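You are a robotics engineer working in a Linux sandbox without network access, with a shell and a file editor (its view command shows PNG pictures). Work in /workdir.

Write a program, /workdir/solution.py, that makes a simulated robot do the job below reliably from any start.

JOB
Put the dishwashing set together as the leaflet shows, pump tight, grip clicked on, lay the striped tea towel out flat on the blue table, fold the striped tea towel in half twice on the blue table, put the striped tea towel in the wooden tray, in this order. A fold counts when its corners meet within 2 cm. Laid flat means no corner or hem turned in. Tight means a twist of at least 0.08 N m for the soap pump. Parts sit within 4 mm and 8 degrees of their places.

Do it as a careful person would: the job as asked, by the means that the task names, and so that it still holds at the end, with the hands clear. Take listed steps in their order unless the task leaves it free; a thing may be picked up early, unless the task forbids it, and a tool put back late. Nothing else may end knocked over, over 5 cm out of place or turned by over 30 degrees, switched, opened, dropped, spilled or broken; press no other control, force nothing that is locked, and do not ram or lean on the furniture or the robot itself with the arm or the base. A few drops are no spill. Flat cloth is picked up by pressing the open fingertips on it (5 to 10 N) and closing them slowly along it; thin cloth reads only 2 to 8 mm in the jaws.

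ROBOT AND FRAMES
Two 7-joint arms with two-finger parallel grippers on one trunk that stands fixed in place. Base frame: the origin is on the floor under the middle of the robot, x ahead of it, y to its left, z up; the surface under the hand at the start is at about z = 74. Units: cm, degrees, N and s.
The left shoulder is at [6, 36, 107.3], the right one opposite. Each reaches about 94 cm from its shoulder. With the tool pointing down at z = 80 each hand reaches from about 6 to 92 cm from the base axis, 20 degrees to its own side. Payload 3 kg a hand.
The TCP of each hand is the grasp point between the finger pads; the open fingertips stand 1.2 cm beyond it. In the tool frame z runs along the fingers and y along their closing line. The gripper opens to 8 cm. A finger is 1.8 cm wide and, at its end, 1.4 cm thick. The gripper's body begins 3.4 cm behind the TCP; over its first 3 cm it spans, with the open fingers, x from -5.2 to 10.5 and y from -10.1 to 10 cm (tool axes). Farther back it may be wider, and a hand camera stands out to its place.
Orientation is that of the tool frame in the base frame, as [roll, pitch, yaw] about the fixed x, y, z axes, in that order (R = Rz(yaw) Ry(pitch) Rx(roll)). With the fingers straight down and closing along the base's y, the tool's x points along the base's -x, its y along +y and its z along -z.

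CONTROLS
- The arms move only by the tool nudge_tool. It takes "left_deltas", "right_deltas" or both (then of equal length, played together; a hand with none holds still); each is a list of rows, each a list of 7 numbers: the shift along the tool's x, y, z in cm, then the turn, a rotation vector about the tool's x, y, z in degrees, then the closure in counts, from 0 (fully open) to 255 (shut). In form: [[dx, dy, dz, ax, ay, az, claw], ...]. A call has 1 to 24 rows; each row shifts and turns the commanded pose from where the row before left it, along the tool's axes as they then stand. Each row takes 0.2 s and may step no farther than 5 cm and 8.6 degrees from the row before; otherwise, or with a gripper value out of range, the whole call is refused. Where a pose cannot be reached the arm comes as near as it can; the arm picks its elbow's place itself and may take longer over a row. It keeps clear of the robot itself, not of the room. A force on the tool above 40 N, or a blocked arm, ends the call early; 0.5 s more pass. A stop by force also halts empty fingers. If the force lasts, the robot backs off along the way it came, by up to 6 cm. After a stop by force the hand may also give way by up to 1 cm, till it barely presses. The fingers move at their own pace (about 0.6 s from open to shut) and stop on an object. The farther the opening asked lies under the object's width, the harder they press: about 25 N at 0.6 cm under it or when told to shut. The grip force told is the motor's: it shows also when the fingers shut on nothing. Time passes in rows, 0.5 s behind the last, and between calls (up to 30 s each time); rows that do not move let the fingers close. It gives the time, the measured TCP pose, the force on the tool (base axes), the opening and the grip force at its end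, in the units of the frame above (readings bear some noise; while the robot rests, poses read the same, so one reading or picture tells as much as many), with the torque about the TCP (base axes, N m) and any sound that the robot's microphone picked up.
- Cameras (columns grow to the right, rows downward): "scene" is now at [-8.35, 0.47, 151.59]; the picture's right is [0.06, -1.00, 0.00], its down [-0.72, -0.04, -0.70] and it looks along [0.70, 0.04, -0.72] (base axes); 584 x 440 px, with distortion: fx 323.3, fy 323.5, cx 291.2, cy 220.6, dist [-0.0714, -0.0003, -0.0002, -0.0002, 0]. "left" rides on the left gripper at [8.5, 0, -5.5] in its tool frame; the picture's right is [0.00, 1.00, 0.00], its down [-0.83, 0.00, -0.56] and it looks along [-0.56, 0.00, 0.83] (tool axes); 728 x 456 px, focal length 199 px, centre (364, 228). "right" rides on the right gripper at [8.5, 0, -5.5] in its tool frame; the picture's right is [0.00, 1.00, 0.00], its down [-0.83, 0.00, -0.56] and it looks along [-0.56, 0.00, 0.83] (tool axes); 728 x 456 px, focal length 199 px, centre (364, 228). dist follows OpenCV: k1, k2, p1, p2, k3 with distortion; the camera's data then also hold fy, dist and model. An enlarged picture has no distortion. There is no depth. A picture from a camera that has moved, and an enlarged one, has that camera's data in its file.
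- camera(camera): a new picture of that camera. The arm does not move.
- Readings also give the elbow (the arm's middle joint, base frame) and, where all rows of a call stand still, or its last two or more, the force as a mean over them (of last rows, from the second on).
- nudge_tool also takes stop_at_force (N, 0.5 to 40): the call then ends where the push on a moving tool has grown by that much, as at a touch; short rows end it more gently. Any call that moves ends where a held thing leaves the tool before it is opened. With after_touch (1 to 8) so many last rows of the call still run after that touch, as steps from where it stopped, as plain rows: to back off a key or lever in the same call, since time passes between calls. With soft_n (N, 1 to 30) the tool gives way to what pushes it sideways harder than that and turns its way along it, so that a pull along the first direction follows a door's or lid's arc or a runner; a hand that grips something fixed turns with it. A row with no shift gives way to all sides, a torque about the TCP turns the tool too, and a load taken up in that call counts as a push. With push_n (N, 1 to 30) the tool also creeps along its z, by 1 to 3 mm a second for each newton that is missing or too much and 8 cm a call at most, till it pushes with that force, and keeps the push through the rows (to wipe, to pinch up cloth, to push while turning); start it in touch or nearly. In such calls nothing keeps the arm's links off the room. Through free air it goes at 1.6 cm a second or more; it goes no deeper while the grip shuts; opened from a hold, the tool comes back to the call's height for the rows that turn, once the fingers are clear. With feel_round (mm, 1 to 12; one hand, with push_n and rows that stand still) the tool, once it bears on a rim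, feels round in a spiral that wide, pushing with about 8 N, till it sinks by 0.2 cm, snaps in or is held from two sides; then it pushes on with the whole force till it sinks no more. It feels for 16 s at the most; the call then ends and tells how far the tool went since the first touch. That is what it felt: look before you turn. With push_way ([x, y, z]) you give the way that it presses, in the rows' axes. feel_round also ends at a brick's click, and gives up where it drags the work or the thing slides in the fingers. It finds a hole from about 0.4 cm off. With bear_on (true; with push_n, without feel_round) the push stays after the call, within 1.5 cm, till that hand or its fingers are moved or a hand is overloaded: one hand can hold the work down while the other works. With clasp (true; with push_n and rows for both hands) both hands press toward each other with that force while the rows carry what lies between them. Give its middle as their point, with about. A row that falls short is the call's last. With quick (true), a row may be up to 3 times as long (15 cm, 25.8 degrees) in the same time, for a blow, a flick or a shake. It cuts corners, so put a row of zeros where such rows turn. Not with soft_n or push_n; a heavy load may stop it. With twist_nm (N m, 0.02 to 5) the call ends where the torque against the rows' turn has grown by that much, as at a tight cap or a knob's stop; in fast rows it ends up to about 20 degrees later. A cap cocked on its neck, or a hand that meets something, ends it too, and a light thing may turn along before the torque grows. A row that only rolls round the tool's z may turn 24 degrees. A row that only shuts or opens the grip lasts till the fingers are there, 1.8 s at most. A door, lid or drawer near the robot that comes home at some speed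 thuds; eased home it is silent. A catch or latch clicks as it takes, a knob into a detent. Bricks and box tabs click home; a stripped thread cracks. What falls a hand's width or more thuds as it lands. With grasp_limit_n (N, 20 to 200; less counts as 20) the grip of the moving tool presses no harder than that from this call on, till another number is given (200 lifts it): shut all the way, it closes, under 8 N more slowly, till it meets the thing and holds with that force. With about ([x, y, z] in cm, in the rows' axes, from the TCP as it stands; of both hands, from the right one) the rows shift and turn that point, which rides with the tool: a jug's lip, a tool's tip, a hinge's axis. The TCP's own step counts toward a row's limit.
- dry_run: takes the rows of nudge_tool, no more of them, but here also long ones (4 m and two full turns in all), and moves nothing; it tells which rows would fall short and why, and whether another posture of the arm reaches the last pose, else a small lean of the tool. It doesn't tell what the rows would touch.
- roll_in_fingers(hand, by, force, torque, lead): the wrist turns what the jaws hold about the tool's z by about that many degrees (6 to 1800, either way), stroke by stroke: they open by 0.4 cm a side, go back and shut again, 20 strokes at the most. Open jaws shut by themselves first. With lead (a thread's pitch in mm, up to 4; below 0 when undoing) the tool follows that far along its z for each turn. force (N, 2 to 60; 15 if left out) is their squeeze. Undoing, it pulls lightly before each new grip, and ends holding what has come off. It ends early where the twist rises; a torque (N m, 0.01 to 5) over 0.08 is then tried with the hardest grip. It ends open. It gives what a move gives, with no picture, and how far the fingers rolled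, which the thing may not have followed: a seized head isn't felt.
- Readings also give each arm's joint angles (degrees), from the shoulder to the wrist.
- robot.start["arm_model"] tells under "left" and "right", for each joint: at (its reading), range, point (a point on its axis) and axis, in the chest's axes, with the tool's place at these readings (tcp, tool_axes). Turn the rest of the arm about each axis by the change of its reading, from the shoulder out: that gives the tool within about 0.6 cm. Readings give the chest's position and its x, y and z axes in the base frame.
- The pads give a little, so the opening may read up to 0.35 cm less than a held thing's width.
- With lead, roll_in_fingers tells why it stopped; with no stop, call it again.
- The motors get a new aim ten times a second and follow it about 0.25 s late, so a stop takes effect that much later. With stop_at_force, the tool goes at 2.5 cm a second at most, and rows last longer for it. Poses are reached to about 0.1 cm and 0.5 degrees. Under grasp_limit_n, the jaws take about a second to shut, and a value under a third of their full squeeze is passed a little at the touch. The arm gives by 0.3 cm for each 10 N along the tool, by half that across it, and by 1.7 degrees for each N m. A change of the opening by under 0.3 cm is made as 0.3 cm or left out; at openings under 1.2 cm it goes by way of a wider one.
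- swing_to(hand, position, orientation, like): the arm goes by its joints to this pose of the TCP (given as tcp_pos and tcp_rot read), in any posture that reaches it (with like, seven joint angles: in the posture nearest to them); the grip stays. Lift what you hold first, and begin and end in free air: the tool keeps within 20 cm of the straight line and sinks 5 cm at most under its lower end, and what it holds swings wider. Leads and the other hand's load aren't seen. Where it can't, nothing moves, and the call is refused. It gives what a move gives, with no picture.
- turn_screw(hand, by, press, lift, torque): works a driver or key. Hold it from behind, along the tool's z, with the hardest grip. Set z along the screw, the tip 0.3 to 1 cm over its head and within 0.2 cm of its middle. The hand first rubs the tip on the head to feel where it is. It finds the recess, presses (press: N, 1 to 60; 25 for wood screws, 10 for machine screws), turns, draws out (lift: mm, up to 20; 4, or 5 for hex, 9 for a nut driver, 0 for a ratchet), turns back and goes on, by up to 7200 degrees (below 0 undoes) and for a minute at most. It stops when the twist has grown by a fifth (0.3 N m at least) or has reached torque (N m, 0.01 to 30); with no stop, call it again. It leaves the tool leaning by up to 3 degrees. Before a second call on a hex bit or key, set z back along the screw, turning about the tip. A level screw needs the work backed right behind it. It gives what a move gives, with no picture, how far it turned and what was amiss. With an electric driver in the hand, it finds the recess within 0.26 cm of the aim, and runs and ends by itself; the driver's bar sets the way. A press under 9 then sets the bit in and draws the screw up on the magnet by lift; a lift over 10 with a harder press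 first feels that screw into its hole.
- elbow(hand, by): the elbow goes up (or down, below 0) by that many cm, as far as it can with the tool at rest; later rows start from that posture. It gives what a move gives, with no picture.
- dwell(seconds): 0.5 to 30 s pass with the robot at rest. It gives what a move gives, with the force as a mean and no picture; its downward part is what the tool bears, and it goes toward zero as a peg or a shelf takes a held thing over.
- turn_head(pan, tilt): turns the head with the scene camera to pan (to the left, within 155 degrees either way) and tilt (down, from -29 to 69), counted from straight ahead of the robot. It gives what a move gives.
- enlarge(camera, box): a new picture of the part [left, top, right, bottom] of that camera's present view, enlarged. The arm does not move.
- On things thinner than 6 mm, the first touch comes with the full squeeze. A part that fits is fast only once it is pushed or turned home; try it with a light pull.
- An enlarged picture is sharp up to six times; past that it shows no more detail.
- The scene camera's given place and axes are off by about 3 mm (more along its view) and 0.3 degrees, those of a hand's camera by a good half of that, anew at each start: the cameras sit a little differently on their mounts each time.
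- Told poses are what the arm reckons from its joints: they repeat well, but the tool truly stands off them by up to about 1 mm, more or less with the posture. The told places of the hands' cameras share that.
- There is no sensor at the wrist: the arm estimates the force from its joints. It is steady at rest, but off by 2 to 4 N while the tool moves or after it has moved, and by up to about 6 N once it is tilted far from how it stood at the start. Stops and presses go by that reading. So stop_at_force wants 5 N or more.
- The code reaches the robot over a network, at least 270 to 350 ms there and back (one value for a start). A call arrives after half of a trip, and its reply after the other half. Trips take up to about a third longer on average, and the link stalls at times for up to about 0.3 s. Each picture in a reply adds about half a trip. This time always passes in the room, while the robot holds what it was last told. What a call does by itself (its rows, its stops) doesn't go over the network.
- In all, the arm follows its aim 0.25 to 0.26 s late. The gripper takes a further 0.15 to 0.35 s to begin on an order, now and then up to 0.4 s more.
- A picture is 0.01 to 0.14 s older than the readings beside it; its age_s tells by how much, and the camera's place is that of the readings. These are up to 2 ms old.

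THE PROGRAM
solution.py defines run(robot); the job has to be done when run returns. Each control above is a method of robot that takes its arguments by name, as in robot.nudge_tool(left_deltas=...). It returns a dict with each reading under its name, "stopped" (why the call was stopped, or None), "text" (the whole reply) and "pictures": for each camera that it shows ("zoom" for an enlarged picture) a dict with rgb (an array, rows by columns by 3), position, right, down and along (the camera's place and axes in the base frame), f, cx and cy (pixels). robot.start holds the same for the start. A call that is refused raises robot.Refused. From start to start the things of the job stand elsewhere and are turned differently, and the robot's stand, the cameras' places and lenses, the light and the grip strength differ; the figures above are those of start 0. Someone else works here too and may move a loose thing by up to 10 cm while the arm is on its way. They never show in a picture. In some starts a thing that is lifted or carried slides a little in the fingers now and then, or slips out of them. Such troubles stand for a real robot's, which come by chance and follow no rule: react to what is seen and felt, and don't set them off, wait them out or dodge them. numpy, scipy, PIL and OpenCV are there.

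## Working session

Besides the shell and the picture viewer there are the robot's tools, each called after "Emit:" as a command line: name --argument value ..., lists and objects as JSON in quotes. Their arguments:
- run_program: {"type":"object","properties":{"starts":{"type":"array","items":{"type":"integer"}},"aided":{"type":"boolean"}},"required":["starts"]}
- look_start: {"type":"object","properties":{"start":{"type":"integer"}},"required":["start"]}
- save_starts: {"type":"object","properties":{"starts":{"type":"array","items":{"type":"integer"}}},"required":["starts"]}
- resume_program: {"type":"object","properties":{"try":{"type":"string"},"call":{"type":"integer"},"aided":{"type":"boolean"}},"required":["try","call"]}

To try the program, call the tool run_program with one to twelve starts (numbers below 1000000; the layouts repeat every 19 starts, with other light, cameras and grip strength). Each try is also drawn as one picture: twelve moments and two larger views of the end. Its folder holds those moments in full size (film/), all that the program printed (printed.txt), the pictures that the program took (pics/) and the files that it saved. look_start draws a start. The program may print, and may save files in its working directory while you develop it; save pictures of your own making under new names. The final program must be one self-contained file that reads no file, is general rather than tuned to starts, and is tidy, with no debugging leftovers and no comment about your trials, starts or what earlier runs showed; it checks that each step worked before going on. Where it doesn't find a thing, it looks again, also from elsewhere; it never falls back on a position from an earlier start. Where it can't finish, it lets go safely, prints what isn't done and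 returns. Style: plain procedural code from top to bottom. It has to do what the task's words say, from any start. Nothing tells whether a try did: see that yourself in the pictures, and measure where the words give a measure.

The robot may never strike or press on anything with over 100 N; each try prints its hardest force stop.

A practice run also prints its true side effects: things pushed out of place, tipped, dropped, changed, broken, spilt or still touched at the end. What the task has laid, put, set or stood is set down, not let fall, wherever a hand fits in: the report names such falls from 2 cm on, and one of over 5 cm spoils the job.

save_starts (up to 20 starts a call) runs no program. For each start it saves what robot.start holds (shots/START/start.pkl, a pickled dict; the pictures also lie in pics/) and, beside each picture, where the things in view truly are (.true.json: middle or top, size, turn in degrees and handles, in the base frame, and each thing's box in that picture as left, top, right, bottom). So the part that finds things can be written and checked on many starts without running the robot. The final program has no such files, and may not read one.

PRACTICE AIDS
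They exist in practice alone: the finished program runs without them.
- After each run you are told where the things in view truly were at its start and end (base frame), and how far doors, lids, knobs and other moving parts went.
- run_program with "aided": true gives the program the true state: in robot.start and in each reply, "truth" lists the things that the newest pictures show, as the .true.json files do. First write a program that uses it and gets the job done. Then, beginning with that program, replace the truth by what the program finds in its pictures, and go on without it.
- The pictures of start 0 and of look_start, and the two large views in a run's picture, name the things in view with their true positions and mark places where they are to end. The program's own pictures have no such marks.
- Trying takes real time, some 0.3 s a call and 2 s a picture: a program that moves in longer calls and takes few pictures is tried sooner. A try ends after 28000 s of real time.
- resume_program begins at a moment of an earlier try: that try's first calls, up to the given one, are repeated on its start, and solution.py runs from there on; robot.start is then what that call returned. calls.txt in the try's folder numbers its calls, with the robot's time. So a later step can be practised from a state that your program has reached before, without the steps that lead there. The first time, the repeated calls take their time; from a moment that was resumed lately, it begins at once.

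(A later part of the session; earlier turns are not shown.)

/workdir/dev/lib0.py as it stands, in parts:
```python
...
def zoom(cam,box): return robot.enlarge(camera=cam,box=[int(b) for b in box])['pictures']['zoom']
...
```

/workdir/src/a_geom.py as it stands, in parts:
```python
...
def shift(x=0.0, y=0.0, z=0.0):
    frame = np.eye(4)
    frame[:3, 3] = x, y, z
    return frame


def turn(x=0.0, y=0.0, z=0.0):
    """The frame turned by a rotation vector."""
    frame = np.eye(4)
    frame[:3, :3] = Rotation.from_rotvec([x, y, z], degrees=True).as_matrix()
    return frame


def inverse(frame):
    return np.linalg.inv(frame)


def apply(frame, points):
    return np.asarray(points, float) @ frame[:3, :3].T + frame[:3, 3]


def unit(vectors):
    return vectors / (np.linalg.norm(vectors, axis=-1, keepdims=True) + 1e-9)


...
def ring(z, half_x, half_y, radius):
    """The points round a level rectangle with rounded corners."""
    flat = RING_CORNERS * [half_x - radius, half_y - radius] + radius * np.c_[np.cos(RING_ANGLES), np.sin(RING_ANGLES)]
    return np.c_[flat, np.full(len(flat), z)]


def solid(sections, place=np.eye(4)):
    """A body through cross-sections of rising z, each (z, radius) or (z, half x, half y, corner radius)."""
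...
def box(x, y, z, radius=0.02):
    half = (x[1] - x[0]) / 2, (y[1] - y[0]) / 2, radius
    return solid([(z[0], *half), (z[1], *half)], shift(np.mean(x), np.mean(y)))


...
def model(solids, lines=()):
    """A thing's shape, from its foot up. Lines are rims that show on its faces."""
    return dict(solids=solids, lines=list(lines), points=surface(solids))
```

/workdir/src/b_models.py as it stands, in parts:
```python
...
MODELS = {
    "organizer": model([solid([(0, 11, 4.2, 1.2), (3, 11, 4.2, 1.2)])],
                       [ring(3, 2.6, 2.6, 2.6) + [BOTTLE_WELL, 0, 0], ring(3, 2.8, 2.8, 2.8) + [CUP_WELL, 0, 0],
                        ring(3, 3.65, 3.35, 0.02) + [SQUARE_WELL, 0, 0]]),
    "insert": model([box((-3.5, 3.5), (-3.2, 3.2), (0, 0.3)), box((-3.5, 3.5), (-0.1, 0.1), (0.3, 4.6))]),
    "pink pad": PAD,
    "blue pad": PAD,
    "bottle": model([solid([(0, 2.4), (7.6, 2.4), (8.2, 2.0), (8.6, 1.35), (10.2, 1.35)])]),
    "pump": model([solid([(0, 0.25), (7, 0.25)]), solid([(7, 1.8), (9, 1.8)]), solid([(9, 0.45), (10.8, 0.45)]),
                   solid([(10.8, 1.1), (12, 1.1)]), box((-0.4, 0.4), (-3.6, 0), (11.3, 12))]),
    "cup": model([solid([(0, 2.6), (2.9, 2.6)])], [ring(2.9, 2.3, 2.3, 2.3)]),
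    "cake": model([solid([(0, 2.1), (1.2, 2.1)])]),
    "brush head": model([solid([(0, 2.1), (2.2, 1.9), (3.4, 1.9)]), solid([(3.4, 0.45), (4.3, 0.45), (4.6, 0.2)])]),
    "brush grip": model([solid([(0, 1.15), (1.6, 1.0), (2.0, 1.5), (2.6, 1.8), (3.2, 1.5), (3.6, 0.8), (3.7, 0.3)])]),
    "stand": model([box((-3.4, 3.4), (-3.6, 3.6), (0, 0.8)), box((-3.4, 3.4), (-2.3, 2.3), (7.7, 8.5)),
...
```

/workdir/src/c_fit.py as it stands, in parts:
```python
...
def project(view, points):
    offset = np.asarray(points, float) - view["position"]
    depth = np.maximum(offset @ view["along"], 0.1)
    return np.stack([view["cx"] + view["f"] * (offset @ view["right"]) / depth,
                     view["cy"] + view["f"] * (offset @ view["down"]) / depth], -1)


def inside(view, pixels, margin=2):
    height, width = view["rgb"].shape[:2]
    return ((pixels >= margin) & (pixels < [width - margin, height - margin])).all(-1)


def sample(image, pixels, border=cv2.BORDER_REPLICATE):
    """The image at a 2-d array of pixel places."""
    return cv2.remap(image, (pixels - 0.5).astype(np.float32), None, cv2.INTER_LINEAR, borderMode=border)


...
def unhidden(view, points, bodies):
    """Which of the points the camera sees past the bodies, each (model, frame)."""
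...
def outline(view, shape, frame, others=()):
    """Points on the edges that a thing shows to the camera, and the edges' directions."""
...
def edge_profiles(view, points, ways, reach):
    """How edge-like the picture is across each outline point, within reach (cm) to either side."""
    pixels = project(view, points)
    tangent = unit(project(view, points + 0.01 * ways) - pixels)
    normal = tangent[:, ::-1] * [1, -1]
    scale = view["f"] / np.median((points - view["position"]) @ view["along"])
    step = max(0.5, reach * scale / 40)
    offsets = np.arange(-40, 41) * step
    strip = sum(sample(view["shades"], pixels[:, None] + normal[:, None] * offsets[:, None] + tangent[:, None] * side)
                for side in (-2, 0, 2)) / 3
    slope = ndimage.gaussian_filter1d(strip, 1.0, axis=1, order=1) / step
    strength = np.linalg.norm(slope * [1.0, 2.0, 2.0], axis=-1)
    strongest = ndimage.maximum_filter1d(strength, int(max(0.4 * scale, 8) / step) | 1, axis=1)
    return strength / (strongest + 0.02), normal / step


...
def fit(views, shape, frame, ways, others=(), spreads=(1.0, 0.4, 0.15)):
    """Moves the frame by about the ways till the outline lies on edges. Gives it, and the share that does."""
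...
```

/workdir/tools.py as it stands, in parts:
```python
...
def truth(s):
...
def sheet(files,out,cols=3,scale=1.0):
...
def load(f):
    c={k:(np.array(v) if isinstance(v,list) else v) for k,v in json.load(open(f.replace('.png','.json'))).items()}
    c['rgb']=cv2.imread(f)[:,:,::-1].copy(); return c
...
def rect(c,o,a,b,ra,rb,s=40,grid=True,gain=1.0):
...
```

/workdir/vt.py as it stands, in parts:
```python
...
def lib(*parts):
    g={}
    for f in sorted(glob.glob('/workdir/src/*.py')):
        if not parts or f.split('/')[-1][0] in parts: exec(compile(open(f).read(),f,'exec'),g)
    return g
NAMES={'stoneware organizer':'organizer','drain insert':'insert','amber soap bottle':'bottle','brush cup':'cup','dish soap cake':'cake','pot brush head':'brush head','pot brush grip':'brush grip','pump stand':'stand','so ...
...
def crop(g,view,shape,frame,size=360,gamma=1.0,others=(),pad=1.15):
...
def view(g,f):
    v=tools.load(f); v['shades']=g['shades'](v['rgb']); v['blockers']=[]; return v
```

Emit:
run_program --starts '[1]' --aided true

```text
start 1: the program ran to its end; ended at 140 s after 74 calls; force stops 0; side effects: none; picture: runs/009_start1/film.png
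truly, at the start (base frame, cm): stoneware organizer middle [67.2, 25.8, 75.5], turned -100.0 degrees; drain insert middle [55.0, 14.7, 76.3], turned 22.0 degrees; scouring pad middle [51.8, 48.2, 76.5], turned 82.0 degrees; scouring pad middle [37.7, 17.4, 76.5], turned 99.0 degrees; amber soap bottle middle [63.6, 2.2, 79.1], turned 140.0 degrees; brush cup middle [44.5, -2.9, 75.4], turned 171.0 degrees; dish soap cake middle [53.5, 3.5, 74.6], turned -10.0 degrees; pot brush head middle [44.2, 7.5, 76.3], turned 13.0 degrees; soap pump middle [63.9, 43.1, 76.2], turned -26.0 degrees; pot brush grip middle [44.2, 21.7, 75.8], turned -38.0 degrees; striped tea towel middle [59.4, -14.2, 76.2], its own corners [[62.3, -16.7, 74.9], [74.3, -15.9, 76.1], [62.3, -9.5, 77.8], [43.2, -16.9, 74.1]], 20% lying open; blue table top [64.9, -5.0, 74.0], turned -90.0 degrees; tray top [55.0, -42.0, 74.5], turned -90.0 degrees; pump stand middle [55.4, 37.0, 78.2], turned -100.0 degrees; wooden tray middle [55.0, -42.0, 75.1], turned -90.0 degrees; leaflet middle [84.9, 21.9, 87.3], turned -89.0 degrees
truly, at the end (base frame, cm): stoneware organizer middle [67.2, 25.8, 75.5], turned -100.0 degrees; drain insert middle [54.9, 14.7, 76.3], turned 22.0 degrees; scouring pad middle [51.8, 48.2, 76.5], turned 82.0 degrees; scouring pad middle [37.7, 17.4, 76.5], turned 99.0 degrees; amber soap bottle middle [63.6, 2.2, 79.1], turned 143.0 degrees; brush cup middle [44.5, -3.0, 75.4], turned 166.0 degrees; dish soap cake middle [53.5, 3.6, 74.6], turned -11.0 degrees; pot brush head middle [44.2, 7.6, 76.3], turned 13.0 degrees; soap pump middle [63.9, 43.1, 76.2], turned -26.0 degrees; pot brush grip middle [44.2, 21.7, 75.8], turned -38.0 degrees; striped tea towel middle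 [59.4, -14.2, 76.2], its own corners [[62.3, -16.7, 74.9], [74.3, -15.9, 76.1], [62.3, -9.5, 77.8], [43.2, -16.9, 74.1]], 20% lying open; blue table top [64.9, -5.0, 74.0], turned -90.0 degrees; tray top [55.0, -42.0, 74.5], turned -90.0 degrees; pump stand middle [55.4, 37.0, 78.2], turned -100.0 degrees; leaflet middle [84.9, 21.9, 87.3], turned -89.0 degrees
['organizer', 'insert', 'bottle', 'cup', 'cake', 'brush head', 'brush grip', 'pink pad', 'blue pad'] {'name': 'soap pump', 'centre': [63.9, 43.1, 76.2], 'size': [3.6, 5.4, 12.0], 'yaw': -26.0, 'tilt': 102, 'foot_top_z': [72.7, 79.7]}
err [0.095 0.129 0.12 ] [-0.2  0.2 -0.1]
err [-0.053 -0.047  0.13 ] [ 0.2 -0.1 -0.2]
err [-0.059 -0.055 -0.02 ] [-0.1  0.1  0.2]
zero [-0.049 -0.011 -0.05 ] [-0.1 -0.   0.2]
zero [-0.049 -0.011 -0.04 ] [-0.1 -0.   0.2]
brush grip 1.89 -42
grip t 23.2 [44.24, 21.68, 76.99, -107.8, 0.1, -0.0] F [0.2, 0.4, 1.2] T [-0.11, -0.03, 0.03] w 3.44 23.2  
photo t 28.1 [38.01, 8.06, 130.05, -79.7, -0.3, 24.0] F [-0.4, 0.1, -0.4] T [-0.04, -0.01, 0.04] w 3.44 22.4  
brush head 3.0 5
grip t 42.5 [44.2, 7.44, 77.38, -76.9, -0.1, -0.2] F [-0.7, 0.6, 0.1] T [-0.02, -0.11, 0.06] w 3.85 22.9  
photo t 46.9 [38.09, 7.85, 129.96, -80.0, 0.2, 24.3] F [-0.5, 0.3, -0.7] T [-0.05, 0.05, -0.04] w 3.85 22.9  
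bottle 3.0 -5
grip t 62.2 [63.63, 2.25, 81.15, -80.1, 0.4, -0.1] F [-0.1, 0.4, 2.2] T [-0.03, -0.01, 0.03] w 4.66 23.0  
photo t 67.0 [37.89, 7.97, 129.97, -79.5, -0.0, 24.0] F [0.1, 0.1, -0.5] T [0.05, -0.06, -0.14] w 4.66 23.0  
cup 2.5 1
grip t 81.9 [44.49, -2.87, 76.9, -89.0, -0.2, -0.1] F [-0.2, 1.0, 1.8] T [-0.08, -0.06, -0.08] w 5.11 23.1  
photo t 86.4 [38.12, 7.97, 129.94, -79.8, -0.2, 24.1] F [-0.6, -1.2, -1.3] T [0.03, 0.07, -0.11] w 5.03 21.2  
insert 2.49 -90
grip t 102.7 [54.99, 14.72, 78.06, -158.0, 0.1, -0.2] F [-1.0, -0.3, 0.0] T [0.06, -0.12, 0.04] w 0.26 25.3  
photo t 108.6 [38.06, 8.01, 130.01, -79.4, -0.2, 24.5] F [-0.4, -0.1, -1.0] T [-0.08, 0.03, -0.02] w 0.26 26.0  
cake 1.2 19
grip t 126.6 [53.53, 3.52, 75.65, -59.6, 0.1, -0.0] F [0.8, 0.6, 0.9] T [-0.06, -0.01, -0.08] w 4.03 22.3  
photo t 131.4 [37.98, 7.96, 129.97, -79.7, 0.0, 24.0] F [-1.3, 0.9, 0.4] T [-0.02, -0.21, 0.07] w 4.03 22.4
```

```bash
cd /workdir && cat > /tmp/t2.py <<'EOF'
import sys; sys.path.insert(0,'/workdir')
from vt import *
g=lib('a','b','c'); globals().update(g)
f=sorted(glob.glob('/workdir/runs/009_start1/pics/*zoom.png'))
eye=tools.load(f[0])['position']; P=np.array([38,8,130.]); y=unit(P-eye); z=unit(np.array([0,0,-1.])+y*y[2]); x=np.cross(y,z)
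ims=[]
for k,(gz,H) in enumerate(((3.0,3.7),(3.4,4.6),(7.2,10.2),(2.9,2.9),(4.0,4.6),(1.6,1.2))):
    c=tools.load(f[2*k])
    if k==2: ims.append(tools.rect(c,P+z*gz,x,-z,(-4,4),(4,11),70,gain=1.6))
    else: ims.append(tools.rect(c,P+z*gz,x,-z,(-4,4),(-1,6),70,gain=1.6))
tools.sheet(ims,'/workdir/v.png',3)
EOF
rm -f v.png; python /tmp/t2.py
```

```text
(no output)
```

View /workdir/v.png

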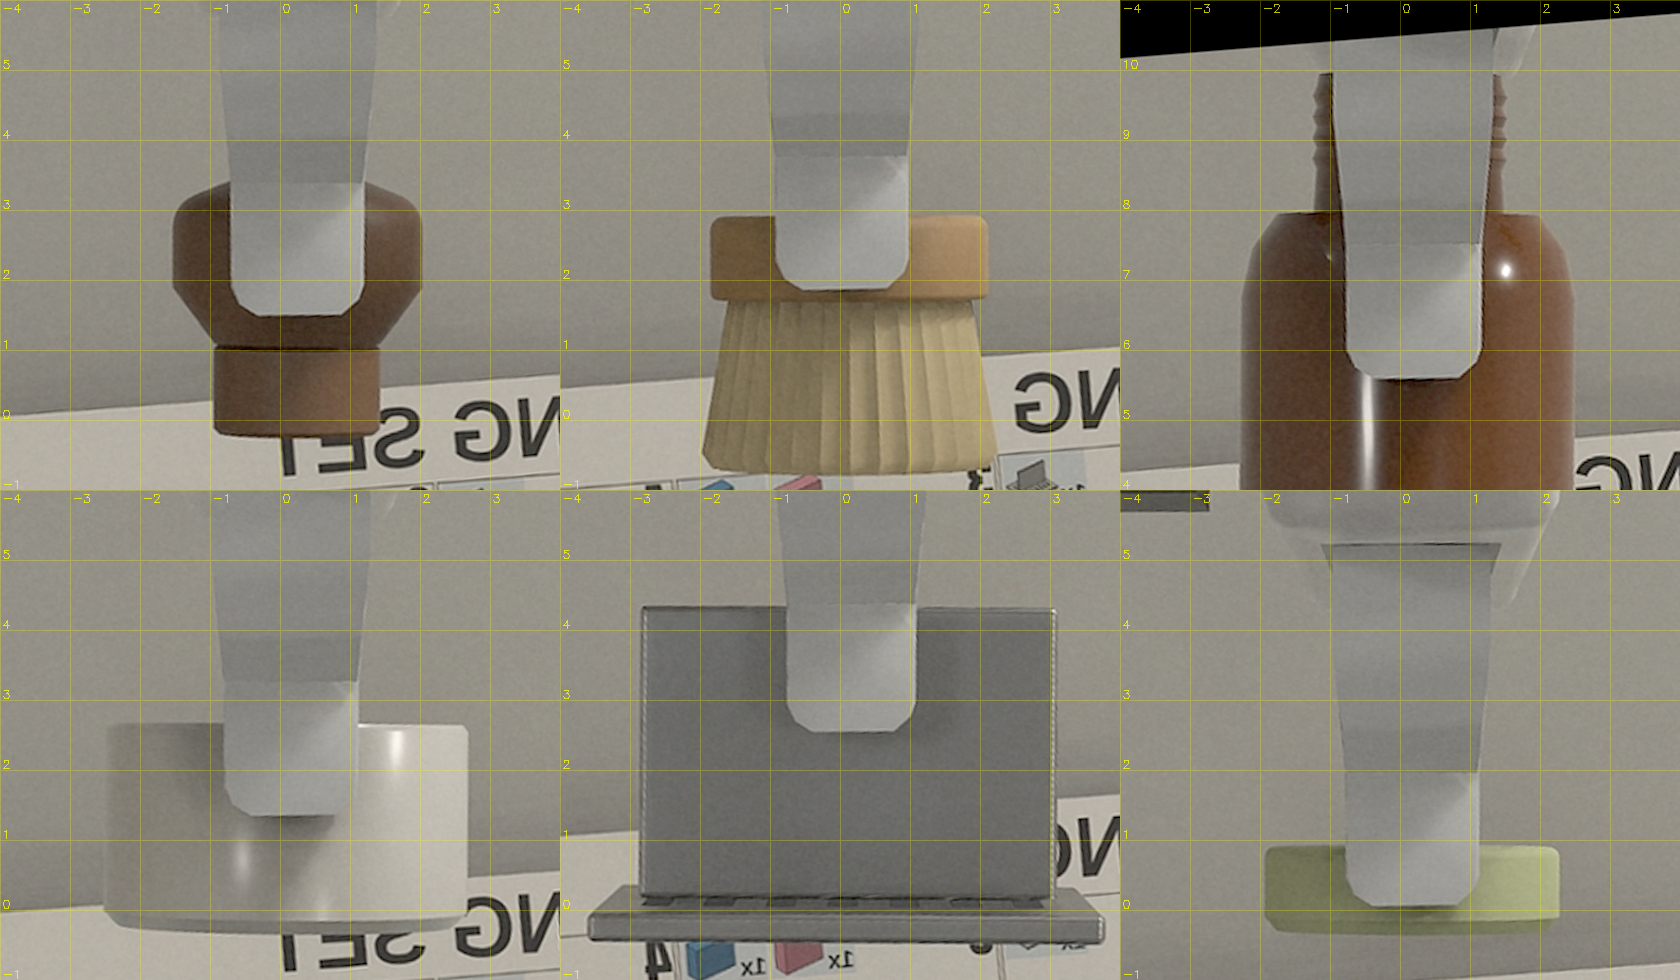

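```bash
cd /workdir && python - <<'EOF'
import re
s=open('src/b_models.py').read()
s=s.replace('''model([box((-3.5, 3.5), (-3.2, 3.2), (0, 0.3)), box((-3.5, 3.5), (-0.1, 0.1), (0.3, 4.6))])''','''model([box((-3.5, 3.5), (-3.2, 3.2), (0, 0.4)), box((-3.0, 3.0), (-0.15, 0.15), (0.4, 4.6))])''')
s=s.replace('''[(0, 2.4), (7.6, 2.4), (8.2, 2.0), (8.6, 1.35), (10.2, 1.35)])])''','''[(0, 2.2), (0.2, 2.4), (7.0, 2.4), (7.6, 2.25), (8.2, 1.85)]),
                     solid([(8.2, 1.3), (10.2, 1.3)])], [ring(10.2, 1.15, 1.15, 1.15)])''')
s=s.replace('''solid([(0, 2.6), (2.9, 2.6)])], [ring(2.9, 2.3, 2.3, 2.3)]''','''solid([(0, 2.35), (0.25, 2.6), (2.9, 2.6)])], [ring(2.9, 2.35, 2.35, 2.35)]''')
s=s.replace('''[(0, 2.1), (1.2, 2.1)]''','''[(0, 1.9), (0.2, 2.1), (1.2, 2.1)]''')
s=s.replace('''[solid([(0, 2.1), (2.2, 1.9), (3.4, 1.9)]), solid([(3.4, 0.45), (4.3, 0.45), (4.6, 0.2)])]''','''[solid([(0, 1.95), (0.2, 2.1), (2.4, 1.75)]), solid([(2.4, 2.0), (3.6, 2.0)]),
                         solid([(3.6, 0.45), (4.35, 0.45), (4.6, 0.25)])]''')
s=s.replace('''[(0, 1.15), (1.6, 1.0), (2.0, 1.5), (2.6, 1.8), (3.2, 1.5), (3.6, 0.8), (3.7, 0.3)]''','''[(0, 1.2), (1.3, 1.2), (2.15, 1.8), (3.1, 1.8), (3.3, 1.65), (3.55, 1.2), (3.7, 0.5)]''')
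open('src/b_models.py','w').write(s)
EOF
cat > /tmp/t3.py <<'EOF'
import sys; sys.path.insert(0,'/workdir')
from vt import *
g=lib('a','b','c'); globals().update(g)
vs=[view(g,f'/workdir/runs/003_start0/pics/{k:03d}_zoom.png') for k in (65,68)]
ims=[(255*(v['rgb'][:,:,::-1]/255.)**.5).astype(np.uint8) for v in vs]
for n,ks,c in (('brush head',(60,63),(66.8,8.9)),('brush grip',(70,73),(61.6,27.3)),('bottle',(45,48),(70.3,21.3))):
    row=[]
    for k in ks:
        v=view(g,f'/workdir/runs/003_start0/pics/{k:03d}_zoom.png')
        G,q=fit([v],MODELS[n],shift(*c,74),[[.5,0,0,0,0,0],[0,.5,0,0,0,0]]); print(n,G[:2,3]-c,q)
        row.append(crop(g,v,MODELS[n],G,364,.7))
    ims.append(np.hstack(row))
tools.sheet(ims,'/workdir/v.png',2)
EOF
rm -f v.png; python /tmp/t3.py
```

```text
brush head [ 0.39258909 -0.29129429] 0.5018936060038942
brush head [ 0.35985825 -0.29238481] 0.5467564009106027
brush grip [ 0.69556879 -0.23413586] 0.45231084666699195
brush grip [ 0.46322425 -0.20739015] 0.6784243650390822
bottle [ 0.30692271 -0.26335547] 0.5749605067393214
bottle [ 0.445804   -0.27489566] 0.6204257536273523
```

View /workdir/v.png

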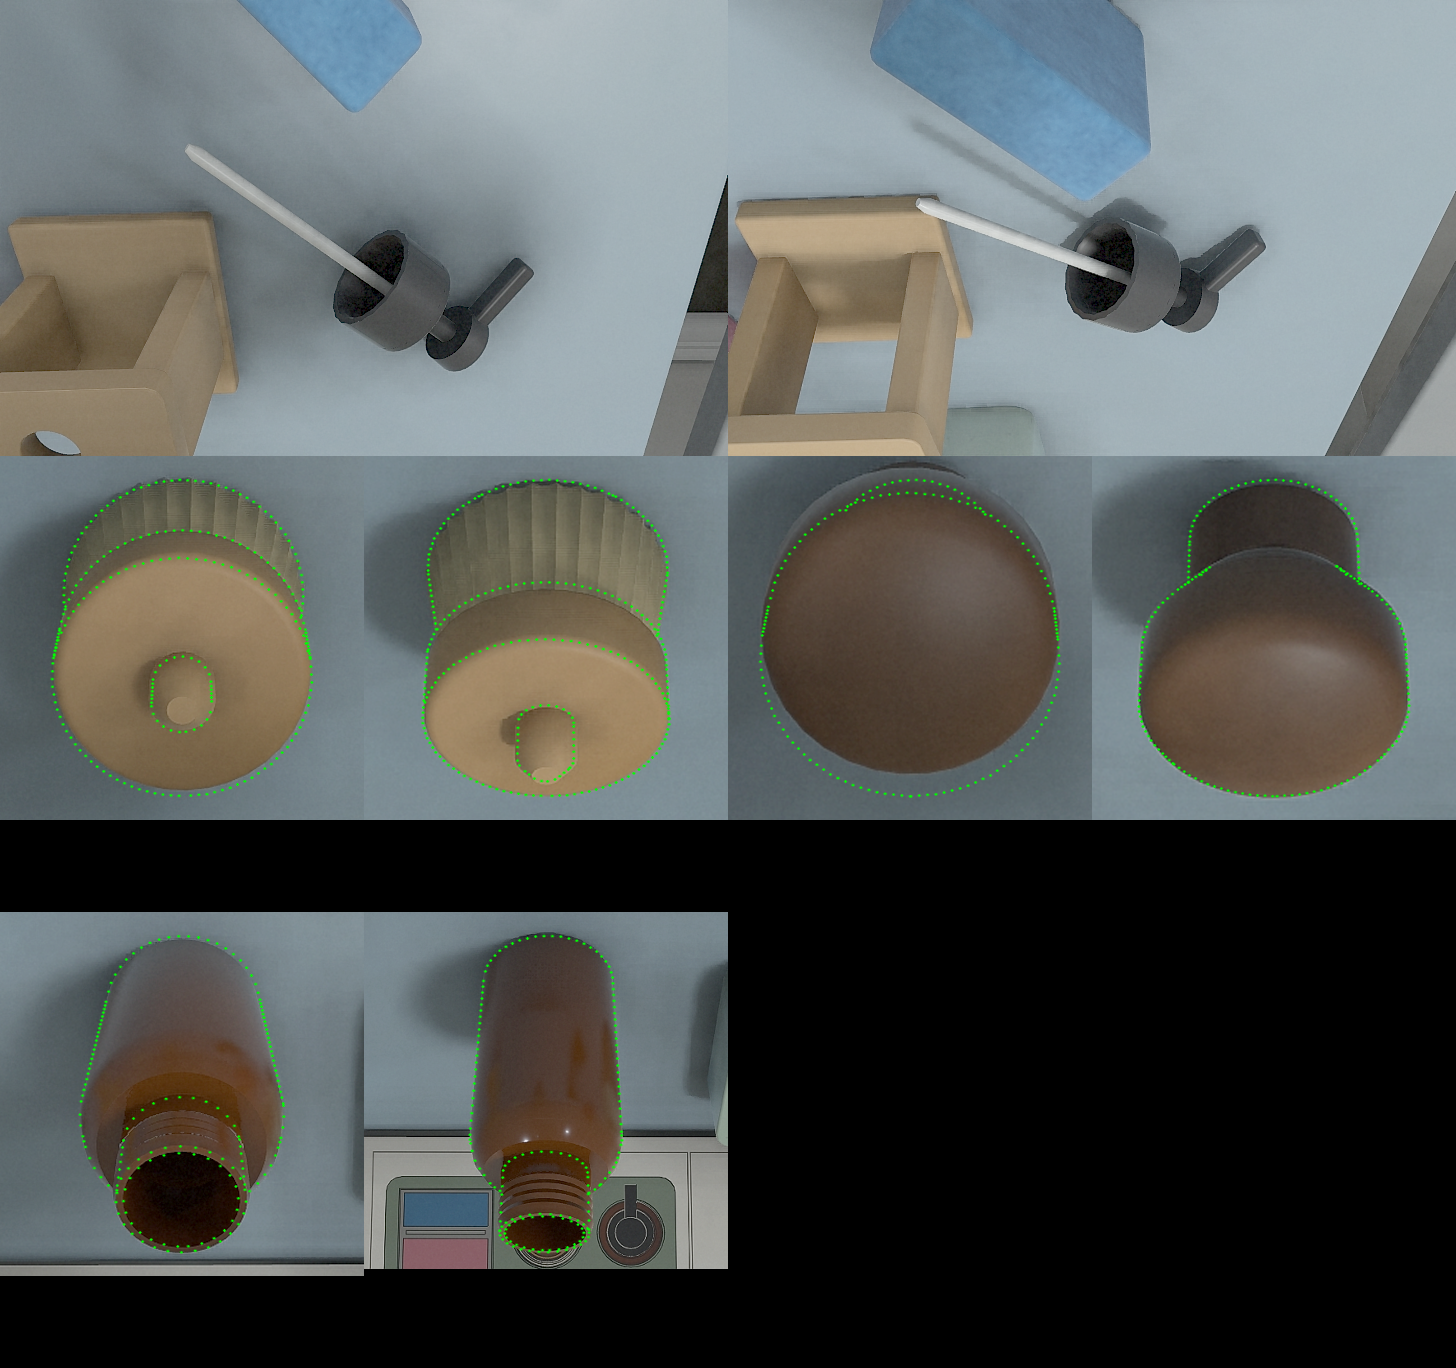

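```bash
cd /workdir && sed -i 's/int(max(0.4 \* scale, 8) \/ step) | 1/int(max(0.2 * scale, 6) \/ step) | 1/; s/(strongest + 0.02)/(strongest + 0.012)/' src/c_fit.py && cat > /tmp/t4.py <<'EOF'
import sys; sys.path.insert(0,'/workdir')
from vt import *
g=lib('a','b','c'); globals().update(g)
vs=[view(g,f'/workdir/runs/003_start0/pics/{k:03d}_zoom.png') for k in (65,68)]
def tri(px):
    A=np.zeros((3,3)); b=np.zeros(3)
    for v,(u,w) in zip(vs,px):
        d=unit(v['along']+v['right']*(u-v['cx'])/v['f']+v['down']*(w-v['cy'])/v['f']); M=np.eye(3)-np.outer(d,d); A+=M; b+=M@v['position']
    return np.linalg.solve(A,b)
tip=tri([(188,148),(190,202)]); sp=tri([(524,266),(528,238)]); hd=tri([(456,338),(462,300)]); mouth=tri([(371,277),(374,271)])
z=unit(hd-tip); y=unit((sp-tip)-z*((sp-tip)@z)); print(tip,sp,hd,mouth,z,y,(mouth-tip)@z,(hd-tip)@z,(sp-tip)@z,(sp-tip)@y)
F=shift(*tip); F[:3,:3]=np.c_[np.cross(y,z),y,z]
def mk(p):
    rt,c0,c1,rs,h0,rh,sw,s0,s1,sl=p
    return model([solid([(0,rt*.6),(.25,rt),(c0+.01,rt)]),solid([(c0,1.8),(c1,1.8)]),solid([(c1,rs),(h0,rs)]),solid([(h0,rh),(12,rh)]),box((-sw,sw),(0,sl),(s0,s1),.1)])
p=np.array([.25,7,9.4,.45,10.8,1.1,.4,11.2,11.9,3.6])
W=np.diag([.3,.3,.3,3,3,3])
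for it in range(4):
    F,q=fit(vs,mk(p),F,W,spreads=(1,.4,.15) if it==0 else (.3,.1))
    for k in range(len(p)):
        sc=[]
        ds=np.linspace(-1,1,11)*(.4 if k in(1,2,4,7,8,9) else .12)/(1+it*.5)
        for d in ds:
            pp=p.copy(); pp[k]+=d; sc.append(fit(vs,mk(pp),F,W*.01,spreads=(.15,))[1] if 0 else np.mean(np.concatenate([ndimage.gaussian_filter1d(edge_profiles(v,*outline(v,mk(pp),F),.3)[0],1.5,axis=1)[:,40] for v in vs])))
        p[k]+=ds[np.argmax(sc)]
    print(q,p.round(2))
print(F.round(3), apply(F,[0,0,6]), apply(F,mk(p)['points'])[:,2].min())
tools.sheet([crop(g,v,mk(p),F,700,.5,pad=1.05) for v in vs],'/workdir/v.png',2)
EOF
rm -f v.png; python /tmp/t4.py
```

```text
[50.65504528 47.72643674 77.59376858] [55.67014953 58.19669454 74.50684147] [58.15661449 55.98156886 75.31424956] [55.17287998 52.79595335 76.37258102] [ 0.65890259  0.72509202 -0.20022224] [-0.75108541  0.61950128 -0.22822984] 6.897187909757257 11.384944172701774 11.514436972182986 3.4240953924057957
0.6031762190282257 [ 0.23  7.    9.48  0.43 10.8   1.1   0.47 11.2  11.9   3.52]
0.6609180233558448 [ 0.23  7.    9.48  0.39 10.8   1.1   0.47 11.25 11.9   3.52]
0.6630094147663883 [ 0.23  7.    9.48  0.42 10.8   1.1   0.47 11.25 11.9   3.56]
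0.6674228732842759 [ 0.23  7.    9.48  0.4  10.8   1.1   0.49 11.25 11.9   3.56]
[[ 3.0000e-02 -7.4600e-01  6.6600e-01  5.0760e+01]
 [-3.1000e-01  6.2600e-01  7.1500e-01  4.7800e+01]
 [-9.5000e-01 -2.2800e-01 -2.1300e-01  7.7544e+01]
 [ 0.0000e+00  0.0000e+00  0.0000e+00  1.0000e+00]] [54.75280889 52.09235127 76.26734305] 73.7572909304066
```

View /workdir/v.png

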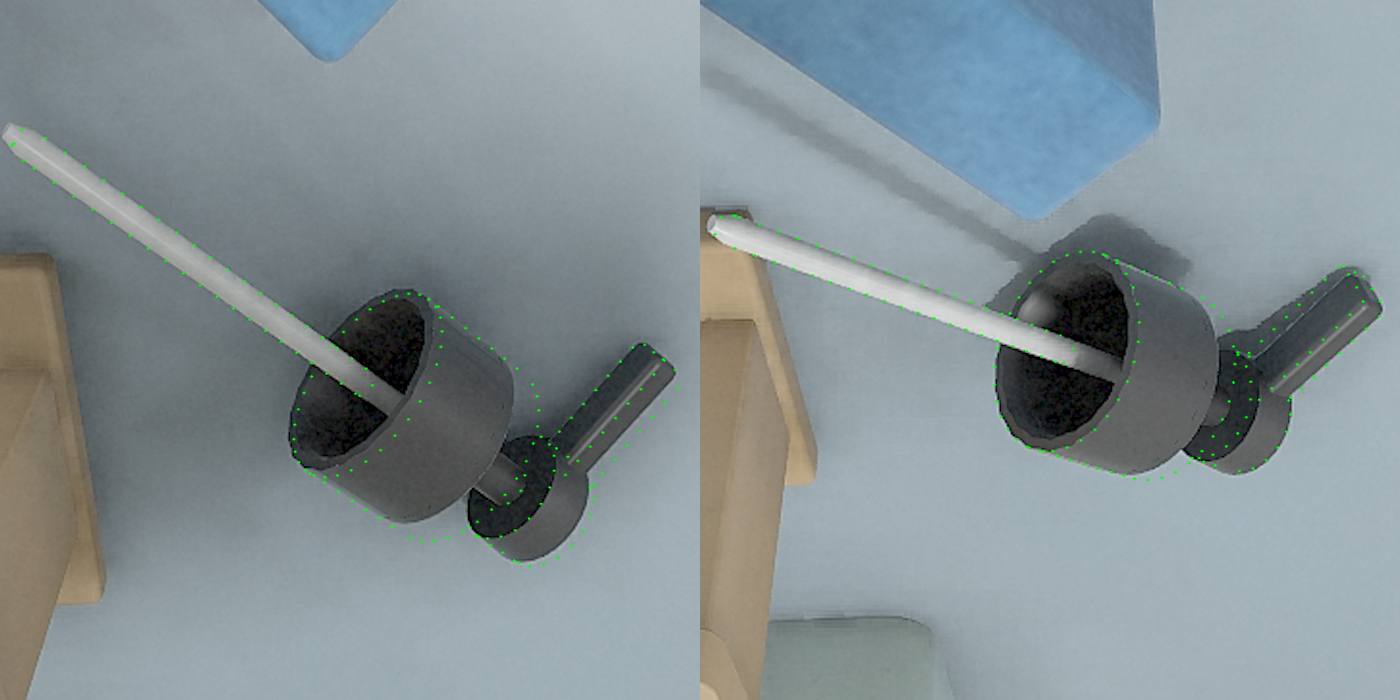

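```bash
cd /workdir && python - <<'EOF'
s=open('src/b_models.py').read()
i=s.index('    "pump"'); j=s.index('    "cup"')
s=s[:i]+'''    "pump": model([solid([(0, 0.14), (0.25, 0.23), (7, 0.23)]), solid([(7, 1.8), (9.2, 1.8)]), solid([(9.2, 0.42), (10.8, 0.42)]),
                   solid([(10.8, 1.1), (12, 1.1)]), box((-0.45, 0.45), (0, 3.6), (11.2, 11.9), 0.1)]),
'''+s[j:]
open('src/b_models.py','w').write(s)
EOF
cat > /tmp/t5.py <<'EOF'
import sys; sys.path.insert(0,'/workdir')
from vt import *
import pickle
g=lib('a','b','c'); globals().update(g)
D={}; 
for s in (1,2,3,4,5,9,14,15,17,18):
    f=sorted(glob.glob(f'/workdir/runs/008_start{s}/pics/*.png')); tt=tools.truth(s)
    tb=[t for t in tt if t['name']=='blue table'][0]['top']
    X,Y=np.meshgrid(np.arange(-26,10,.5),np.arange(-57,57,.5)); P=np.stack([X+tb[0],Y+tb[1],74+0*X],-1)
    things=[(NAMES.get(t['name'],t['name']),shift(*t['centre'][:2],74)@turn(z=t['yaw'])) for t in tt if t['name'] in NAMES and t['name']!='soap pump' or t['name']=='scouring pad']
    line=''
    for k in range(4,11):
        v=view(g,f[k]); uv=project(v,P); ok=inside(v,uv); c=sample(v['shades'],uv)[ok]; ref=np.median(c,0); line+=' %.2f %.2f %.2f|'%tuple(ref)
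        if k>7: continue
        D.setdefault('table',[]).append((s,k,(c-ref)[::20]))
        bodies=[(MODELS['pink pad' if n=='scouring pad' else n],F) for n,F in things]
        for n,F in things:
            m=MODELS['pink pad' if n=='scouring pad' else n]
            if not inside(v,project(v,apply(F,m['points']))).mean()>.8: continue
            G,q=fit([v],m,F,[[.3,0,0,0,0,0],[0,.3,0,0,0,0]],spreads=(1,.3))
            pts=apply(G,m['points'][::max(1,len(m['points'])//300)]); pts=pts[unhidden(v,pts,[(m,G)]+[b for b in bodies if b[1] is not F])]
            if len(pts)<20: continue
            mask=np.zeros(v['rgb'].shape[:2],np.uint8)
            for b in m['solids']: cv2.fillConvexPoly(mask,cv2.convexHull(project(v,apply(G,b['rings'].reshape(-1,3))).astype(np.int32)),1)
            mask=cv2.erode(mask,np.ones((5,5),np.uint8)); uv=project(v,pts); uv=uv[mask[uv[:,1].astype(int),uv[:,0].astype(int)]>0]
            if len(uv)<10: continue
            c=sample(v['shades'],uv[None])[0]-ref
            if n=='scouring pad': n='pink pad' if c[:,1].mean()>0.1 else 'blue pad'
            D.setdefault(n,[]).append((s,k,c))
    print(s,line)
pickle.dump(D,open('/tmp/col.pkl','wb'))
for n,L in D.items():
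    c=np.concatenate([x[2] for x in L]); q=np.percentile(c,[5,25,50,75,95],axis=0).T
    print('%-11s'%n,len(L),*[' '.join('%5.2f'%x for x in r)+' |' for r in q])
EOF
python /tmp/t5.py
```

```text
1  4.76 -0.10 0.07| 4.68 -0.10 0.07| 4.82 -0.09 0.08| 4.88 -0.08 0.07| 4.77 -0.09 0.07| 4.82 -0.09 0.03| 5.05 -0.07 0.03|
2  4.98 -0.19 0.15| 4.94 -0.19 0.15| 4.91 -0.14 0.11| 4.90 -0.13 0.10| 4.79 -0.14 0.10| 4.85 -0.15 0.11| 5.00 -0.12 0.07|
3  4.92 -0.15 0.15| 4.89 -0.16 0.15| 4.85 -0.16 0.15| 4.80 -0.15 0.14| 4.79 -0.16 0.15| 4.79 -0.17 0.15| 4.90 -0.14 0.13|
4  5.01 -0.16 0.15| 4.94 -0.16 0.16| 5.31 -0.12 0.06| 5.37 -0.11 0.04| 5.30 -0.11 0.00| 5.27 -0.12 -0.00| 5.39 -0.07 -0.00|
5  4.69 -0.17 0.13| 4.60 -0.17 0.13| 4.87 -0.13 0.08| 4.84 -0.12 0.07| 4.81 -0.13 0.06| 4.82 -0.14 0.07| 4.84 -0.11 0.04|
9  4.86 -0.14 0.10| 4.81 -0.14 0.10| 4.94 -0.10 0.06| 4.97 -0.10 0.05| 4.88 -0.10 0.03| 4.79 -0.11 0.04| 4.93 -0.08 0.02|
14  4.88 -0.19 0.20| 4.89 -0.19 0.20| 4.79 -0.14 0.13| 4.68 -0.13 0.11| 4.81 -0.14 0.11| 4.66 -0.15 0.03| 4.85 -0.13 0.09|
15  4.72 -0.16 0.14| 4.64 -0.15 0.14| 4.64 -0.10 0.05| 4.64 -0.09 0.04| 4.66 -0.10 0.04| 4.57 -0.11 0.02| 4.77 -0.08 -0.00|
17  4.93 -0.14 0.10| 4.85 -0.15 0.11| 4.81 -0.12 0.08| 4.71 -0.11 0.06| 4.74 -0.12 0.00| 4.87 -0.12 -0.02| 4.96 -0.10 0.05|
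18  4.88 -0.15 0.12| 4.85 -0.14 0.12| 4.90 -0.12 0.08| 4.89 -0.11 0.07| 4.83 -0.12 0.06| 4.86 -0.13 0.08| 5.00 -0.11 0.06|
table       40 -0.76 -0.23 -0.00  0.12  0.28 | -0.03 -0.01 -0.00  0.06  0.37 | -0.55 -0.15 -0.00  0.01  0.03 |
organizer   29 -0.60 -0.41 -0.28 -0.10  0.08 | -0.06 -0.03 -0.02 -0.02  0.00 | -0.11 -0.09 -0.07 -0.05 -0.02 |
insert      31 -0.77 -0.45 -0.17  0.14  0.68 |  0.07  0.10  0.11  0.12  0.13 | -0.16 -0.13 -0.11 -0.09 -0.05 |
blue pad    23 -0.88 -0.67 -0.47 -0.16 -0.04 | -0.43 -0.38 -0.31 -0.22 -0.14 |  0.23  0.31  0.39  0.45  0.49 |
pink pad    25 -0.69 -0.49 -0.26  0.08  0.19 |  0.39  0.47  0.52  0.58  0.62 | -0.25 -0.22 -0.20 -0.18 -0.14 |
brush grip  31 -1.19 -0.87 -0.67 -0.53 -0.30 |  0.18  0.28  0.34  0.37  0.41 | -0.51 -0.45 -0.39 -0.30 -0.18 |
stand       21 -1.01 -0.67 -0.37  0.02  0.20 |  0.20  0.31  0.33  0.35  0.39 | -0.66 -0.59 -0.56 -0.51 -0.37 |
bottle      26 -1.69 -1.00 -0.85 -0.67 -0.35 |  0.14  0.30  0.42  0.52  0.68 | -0.92 -0.62 -0.43 -0.28 -0.10 |
cup         28 -0.50 -0.26 -0.10  0.04  0.24 |  0.07  0.11  0.13  0.14  0.15 | -0.20 -0.18 -0.16 -0.13 -0.08 |
cake        29 -0.36  0.02  0.20  0.26  0.35 |  0.04  0.06  0.07  0.08  0.09 | -0.43 -0.42 -0.41 -0.38 -0.33 |
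brush head  29 -0.72 -0.53 -0.32 -0.07  0.09 |  0.17  0.22  0.32  0.35  0.37 | -0.63 -0.58 -0.54 -0.45 -0.38 |
```

```bash
cd /workdir && python - <<'EOF'
s=open('src/b_models.py').read()
i=s.index('    "pump"'); j=s.index('    "cup"')
s=s[:i]+'''    "pump": model([solid([(-7, 0.14), (-6.75, 0.23), (0, 0.23)]), solid([(0, 1.8), (2.2, 1.8)]),
                   solid([(2.2, 0.42), (3.8, 0.42)]), solid([(3.8, 1.1), (5, 1.1)]),
                   box((-0.45, 0.45), (0, 3.6), (4.2, 4.9), 0.1)]),
'''+s[j:]
open('src/b_models.py','w').write(s)
EOF
cat > /tmp/t6.py <<'EOF'
import sys; sys.path.insert(0,'/workdir')
from vt import *
g=lib('a','b','c'); globals().update(g)
f=sorted(glob.glob('/workdir/runs/008_start1/pics/*.png'))
sc=view(g,f[3]); vs=[view(g,f[k]) for k in (4,5,6,7)]
def tri(vs,px):
    A=np.zeros((3,3)); b=np.zeros(3)
    for v,(u,w) in zip(vs,px):
        d=unit(v['along']+v['right']*(u-v['cx'])/v['f']+v['down']*(w-v['cy'])/v['f']); M=np.eye(3)-np.outer(d,d); A+=M; b+=M@v['position']
    return np.linalg.solve(A,b)
L=shift(84.9,21.9,74)@turn(z=-89)
def hit(v,u,w,axis,val):
    x=(u-v['cx'])/v['f']; y=(w-v['cy'])/v['f']
    if 'dist' in v: r2=x*x+y*y; k=1/(1+v['dist'][0]*r2); x*=k; y*=k
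    d=v['along']+v['right']*x+v['down']*y; return apply(inverse(L),v['position']+d*(val-v['position'][axis])/d[axis])
print(hit(sc,153,113,2,100.5),hit(sc,274,108,2,100.5),hit(sc,163,197,2,74),hit(sc,277,193,2,74))
print(hit(vs[2],848-728,843-456,2,74.2),hit(vs[2],1172-728,843-456,2,74.2))
S=shift(55.4,37,74)@turn(z=-100)
ims=[tools.rect(vs[0],apply(S,[0,-2.3,0]),S[:3,0],[0,0,1],(-5,5),(-1,10),50,gain=1.4),tools.rect(vs[2],apply(S,[0,0,8.5]),S[:3,0],S[:3,1],(-5,5),(-5,6),50,gain=1.4),tools.rect(vs[0],apply(S,[0,0,.8]),S[:3,0],S[:3,1],(-5,5),(-5,6),50,gain=1.4)]
tools.sheet(ims,'/workdir/v.png',3)
EOF
rm -f v.png; python /tmp/t6.py
```

```text
[-20.10222083   3.73909736  26.5       ] [21.02760417  3.4720901  26.5       ] [-21.66031353  -9.69947293   0.        ] [ 20.71251146 -10.4292025    0.        ]
[20.86032813 -9.82539198  0.2       ] [-20.83975939  -9.11702129   0.2       ]
```

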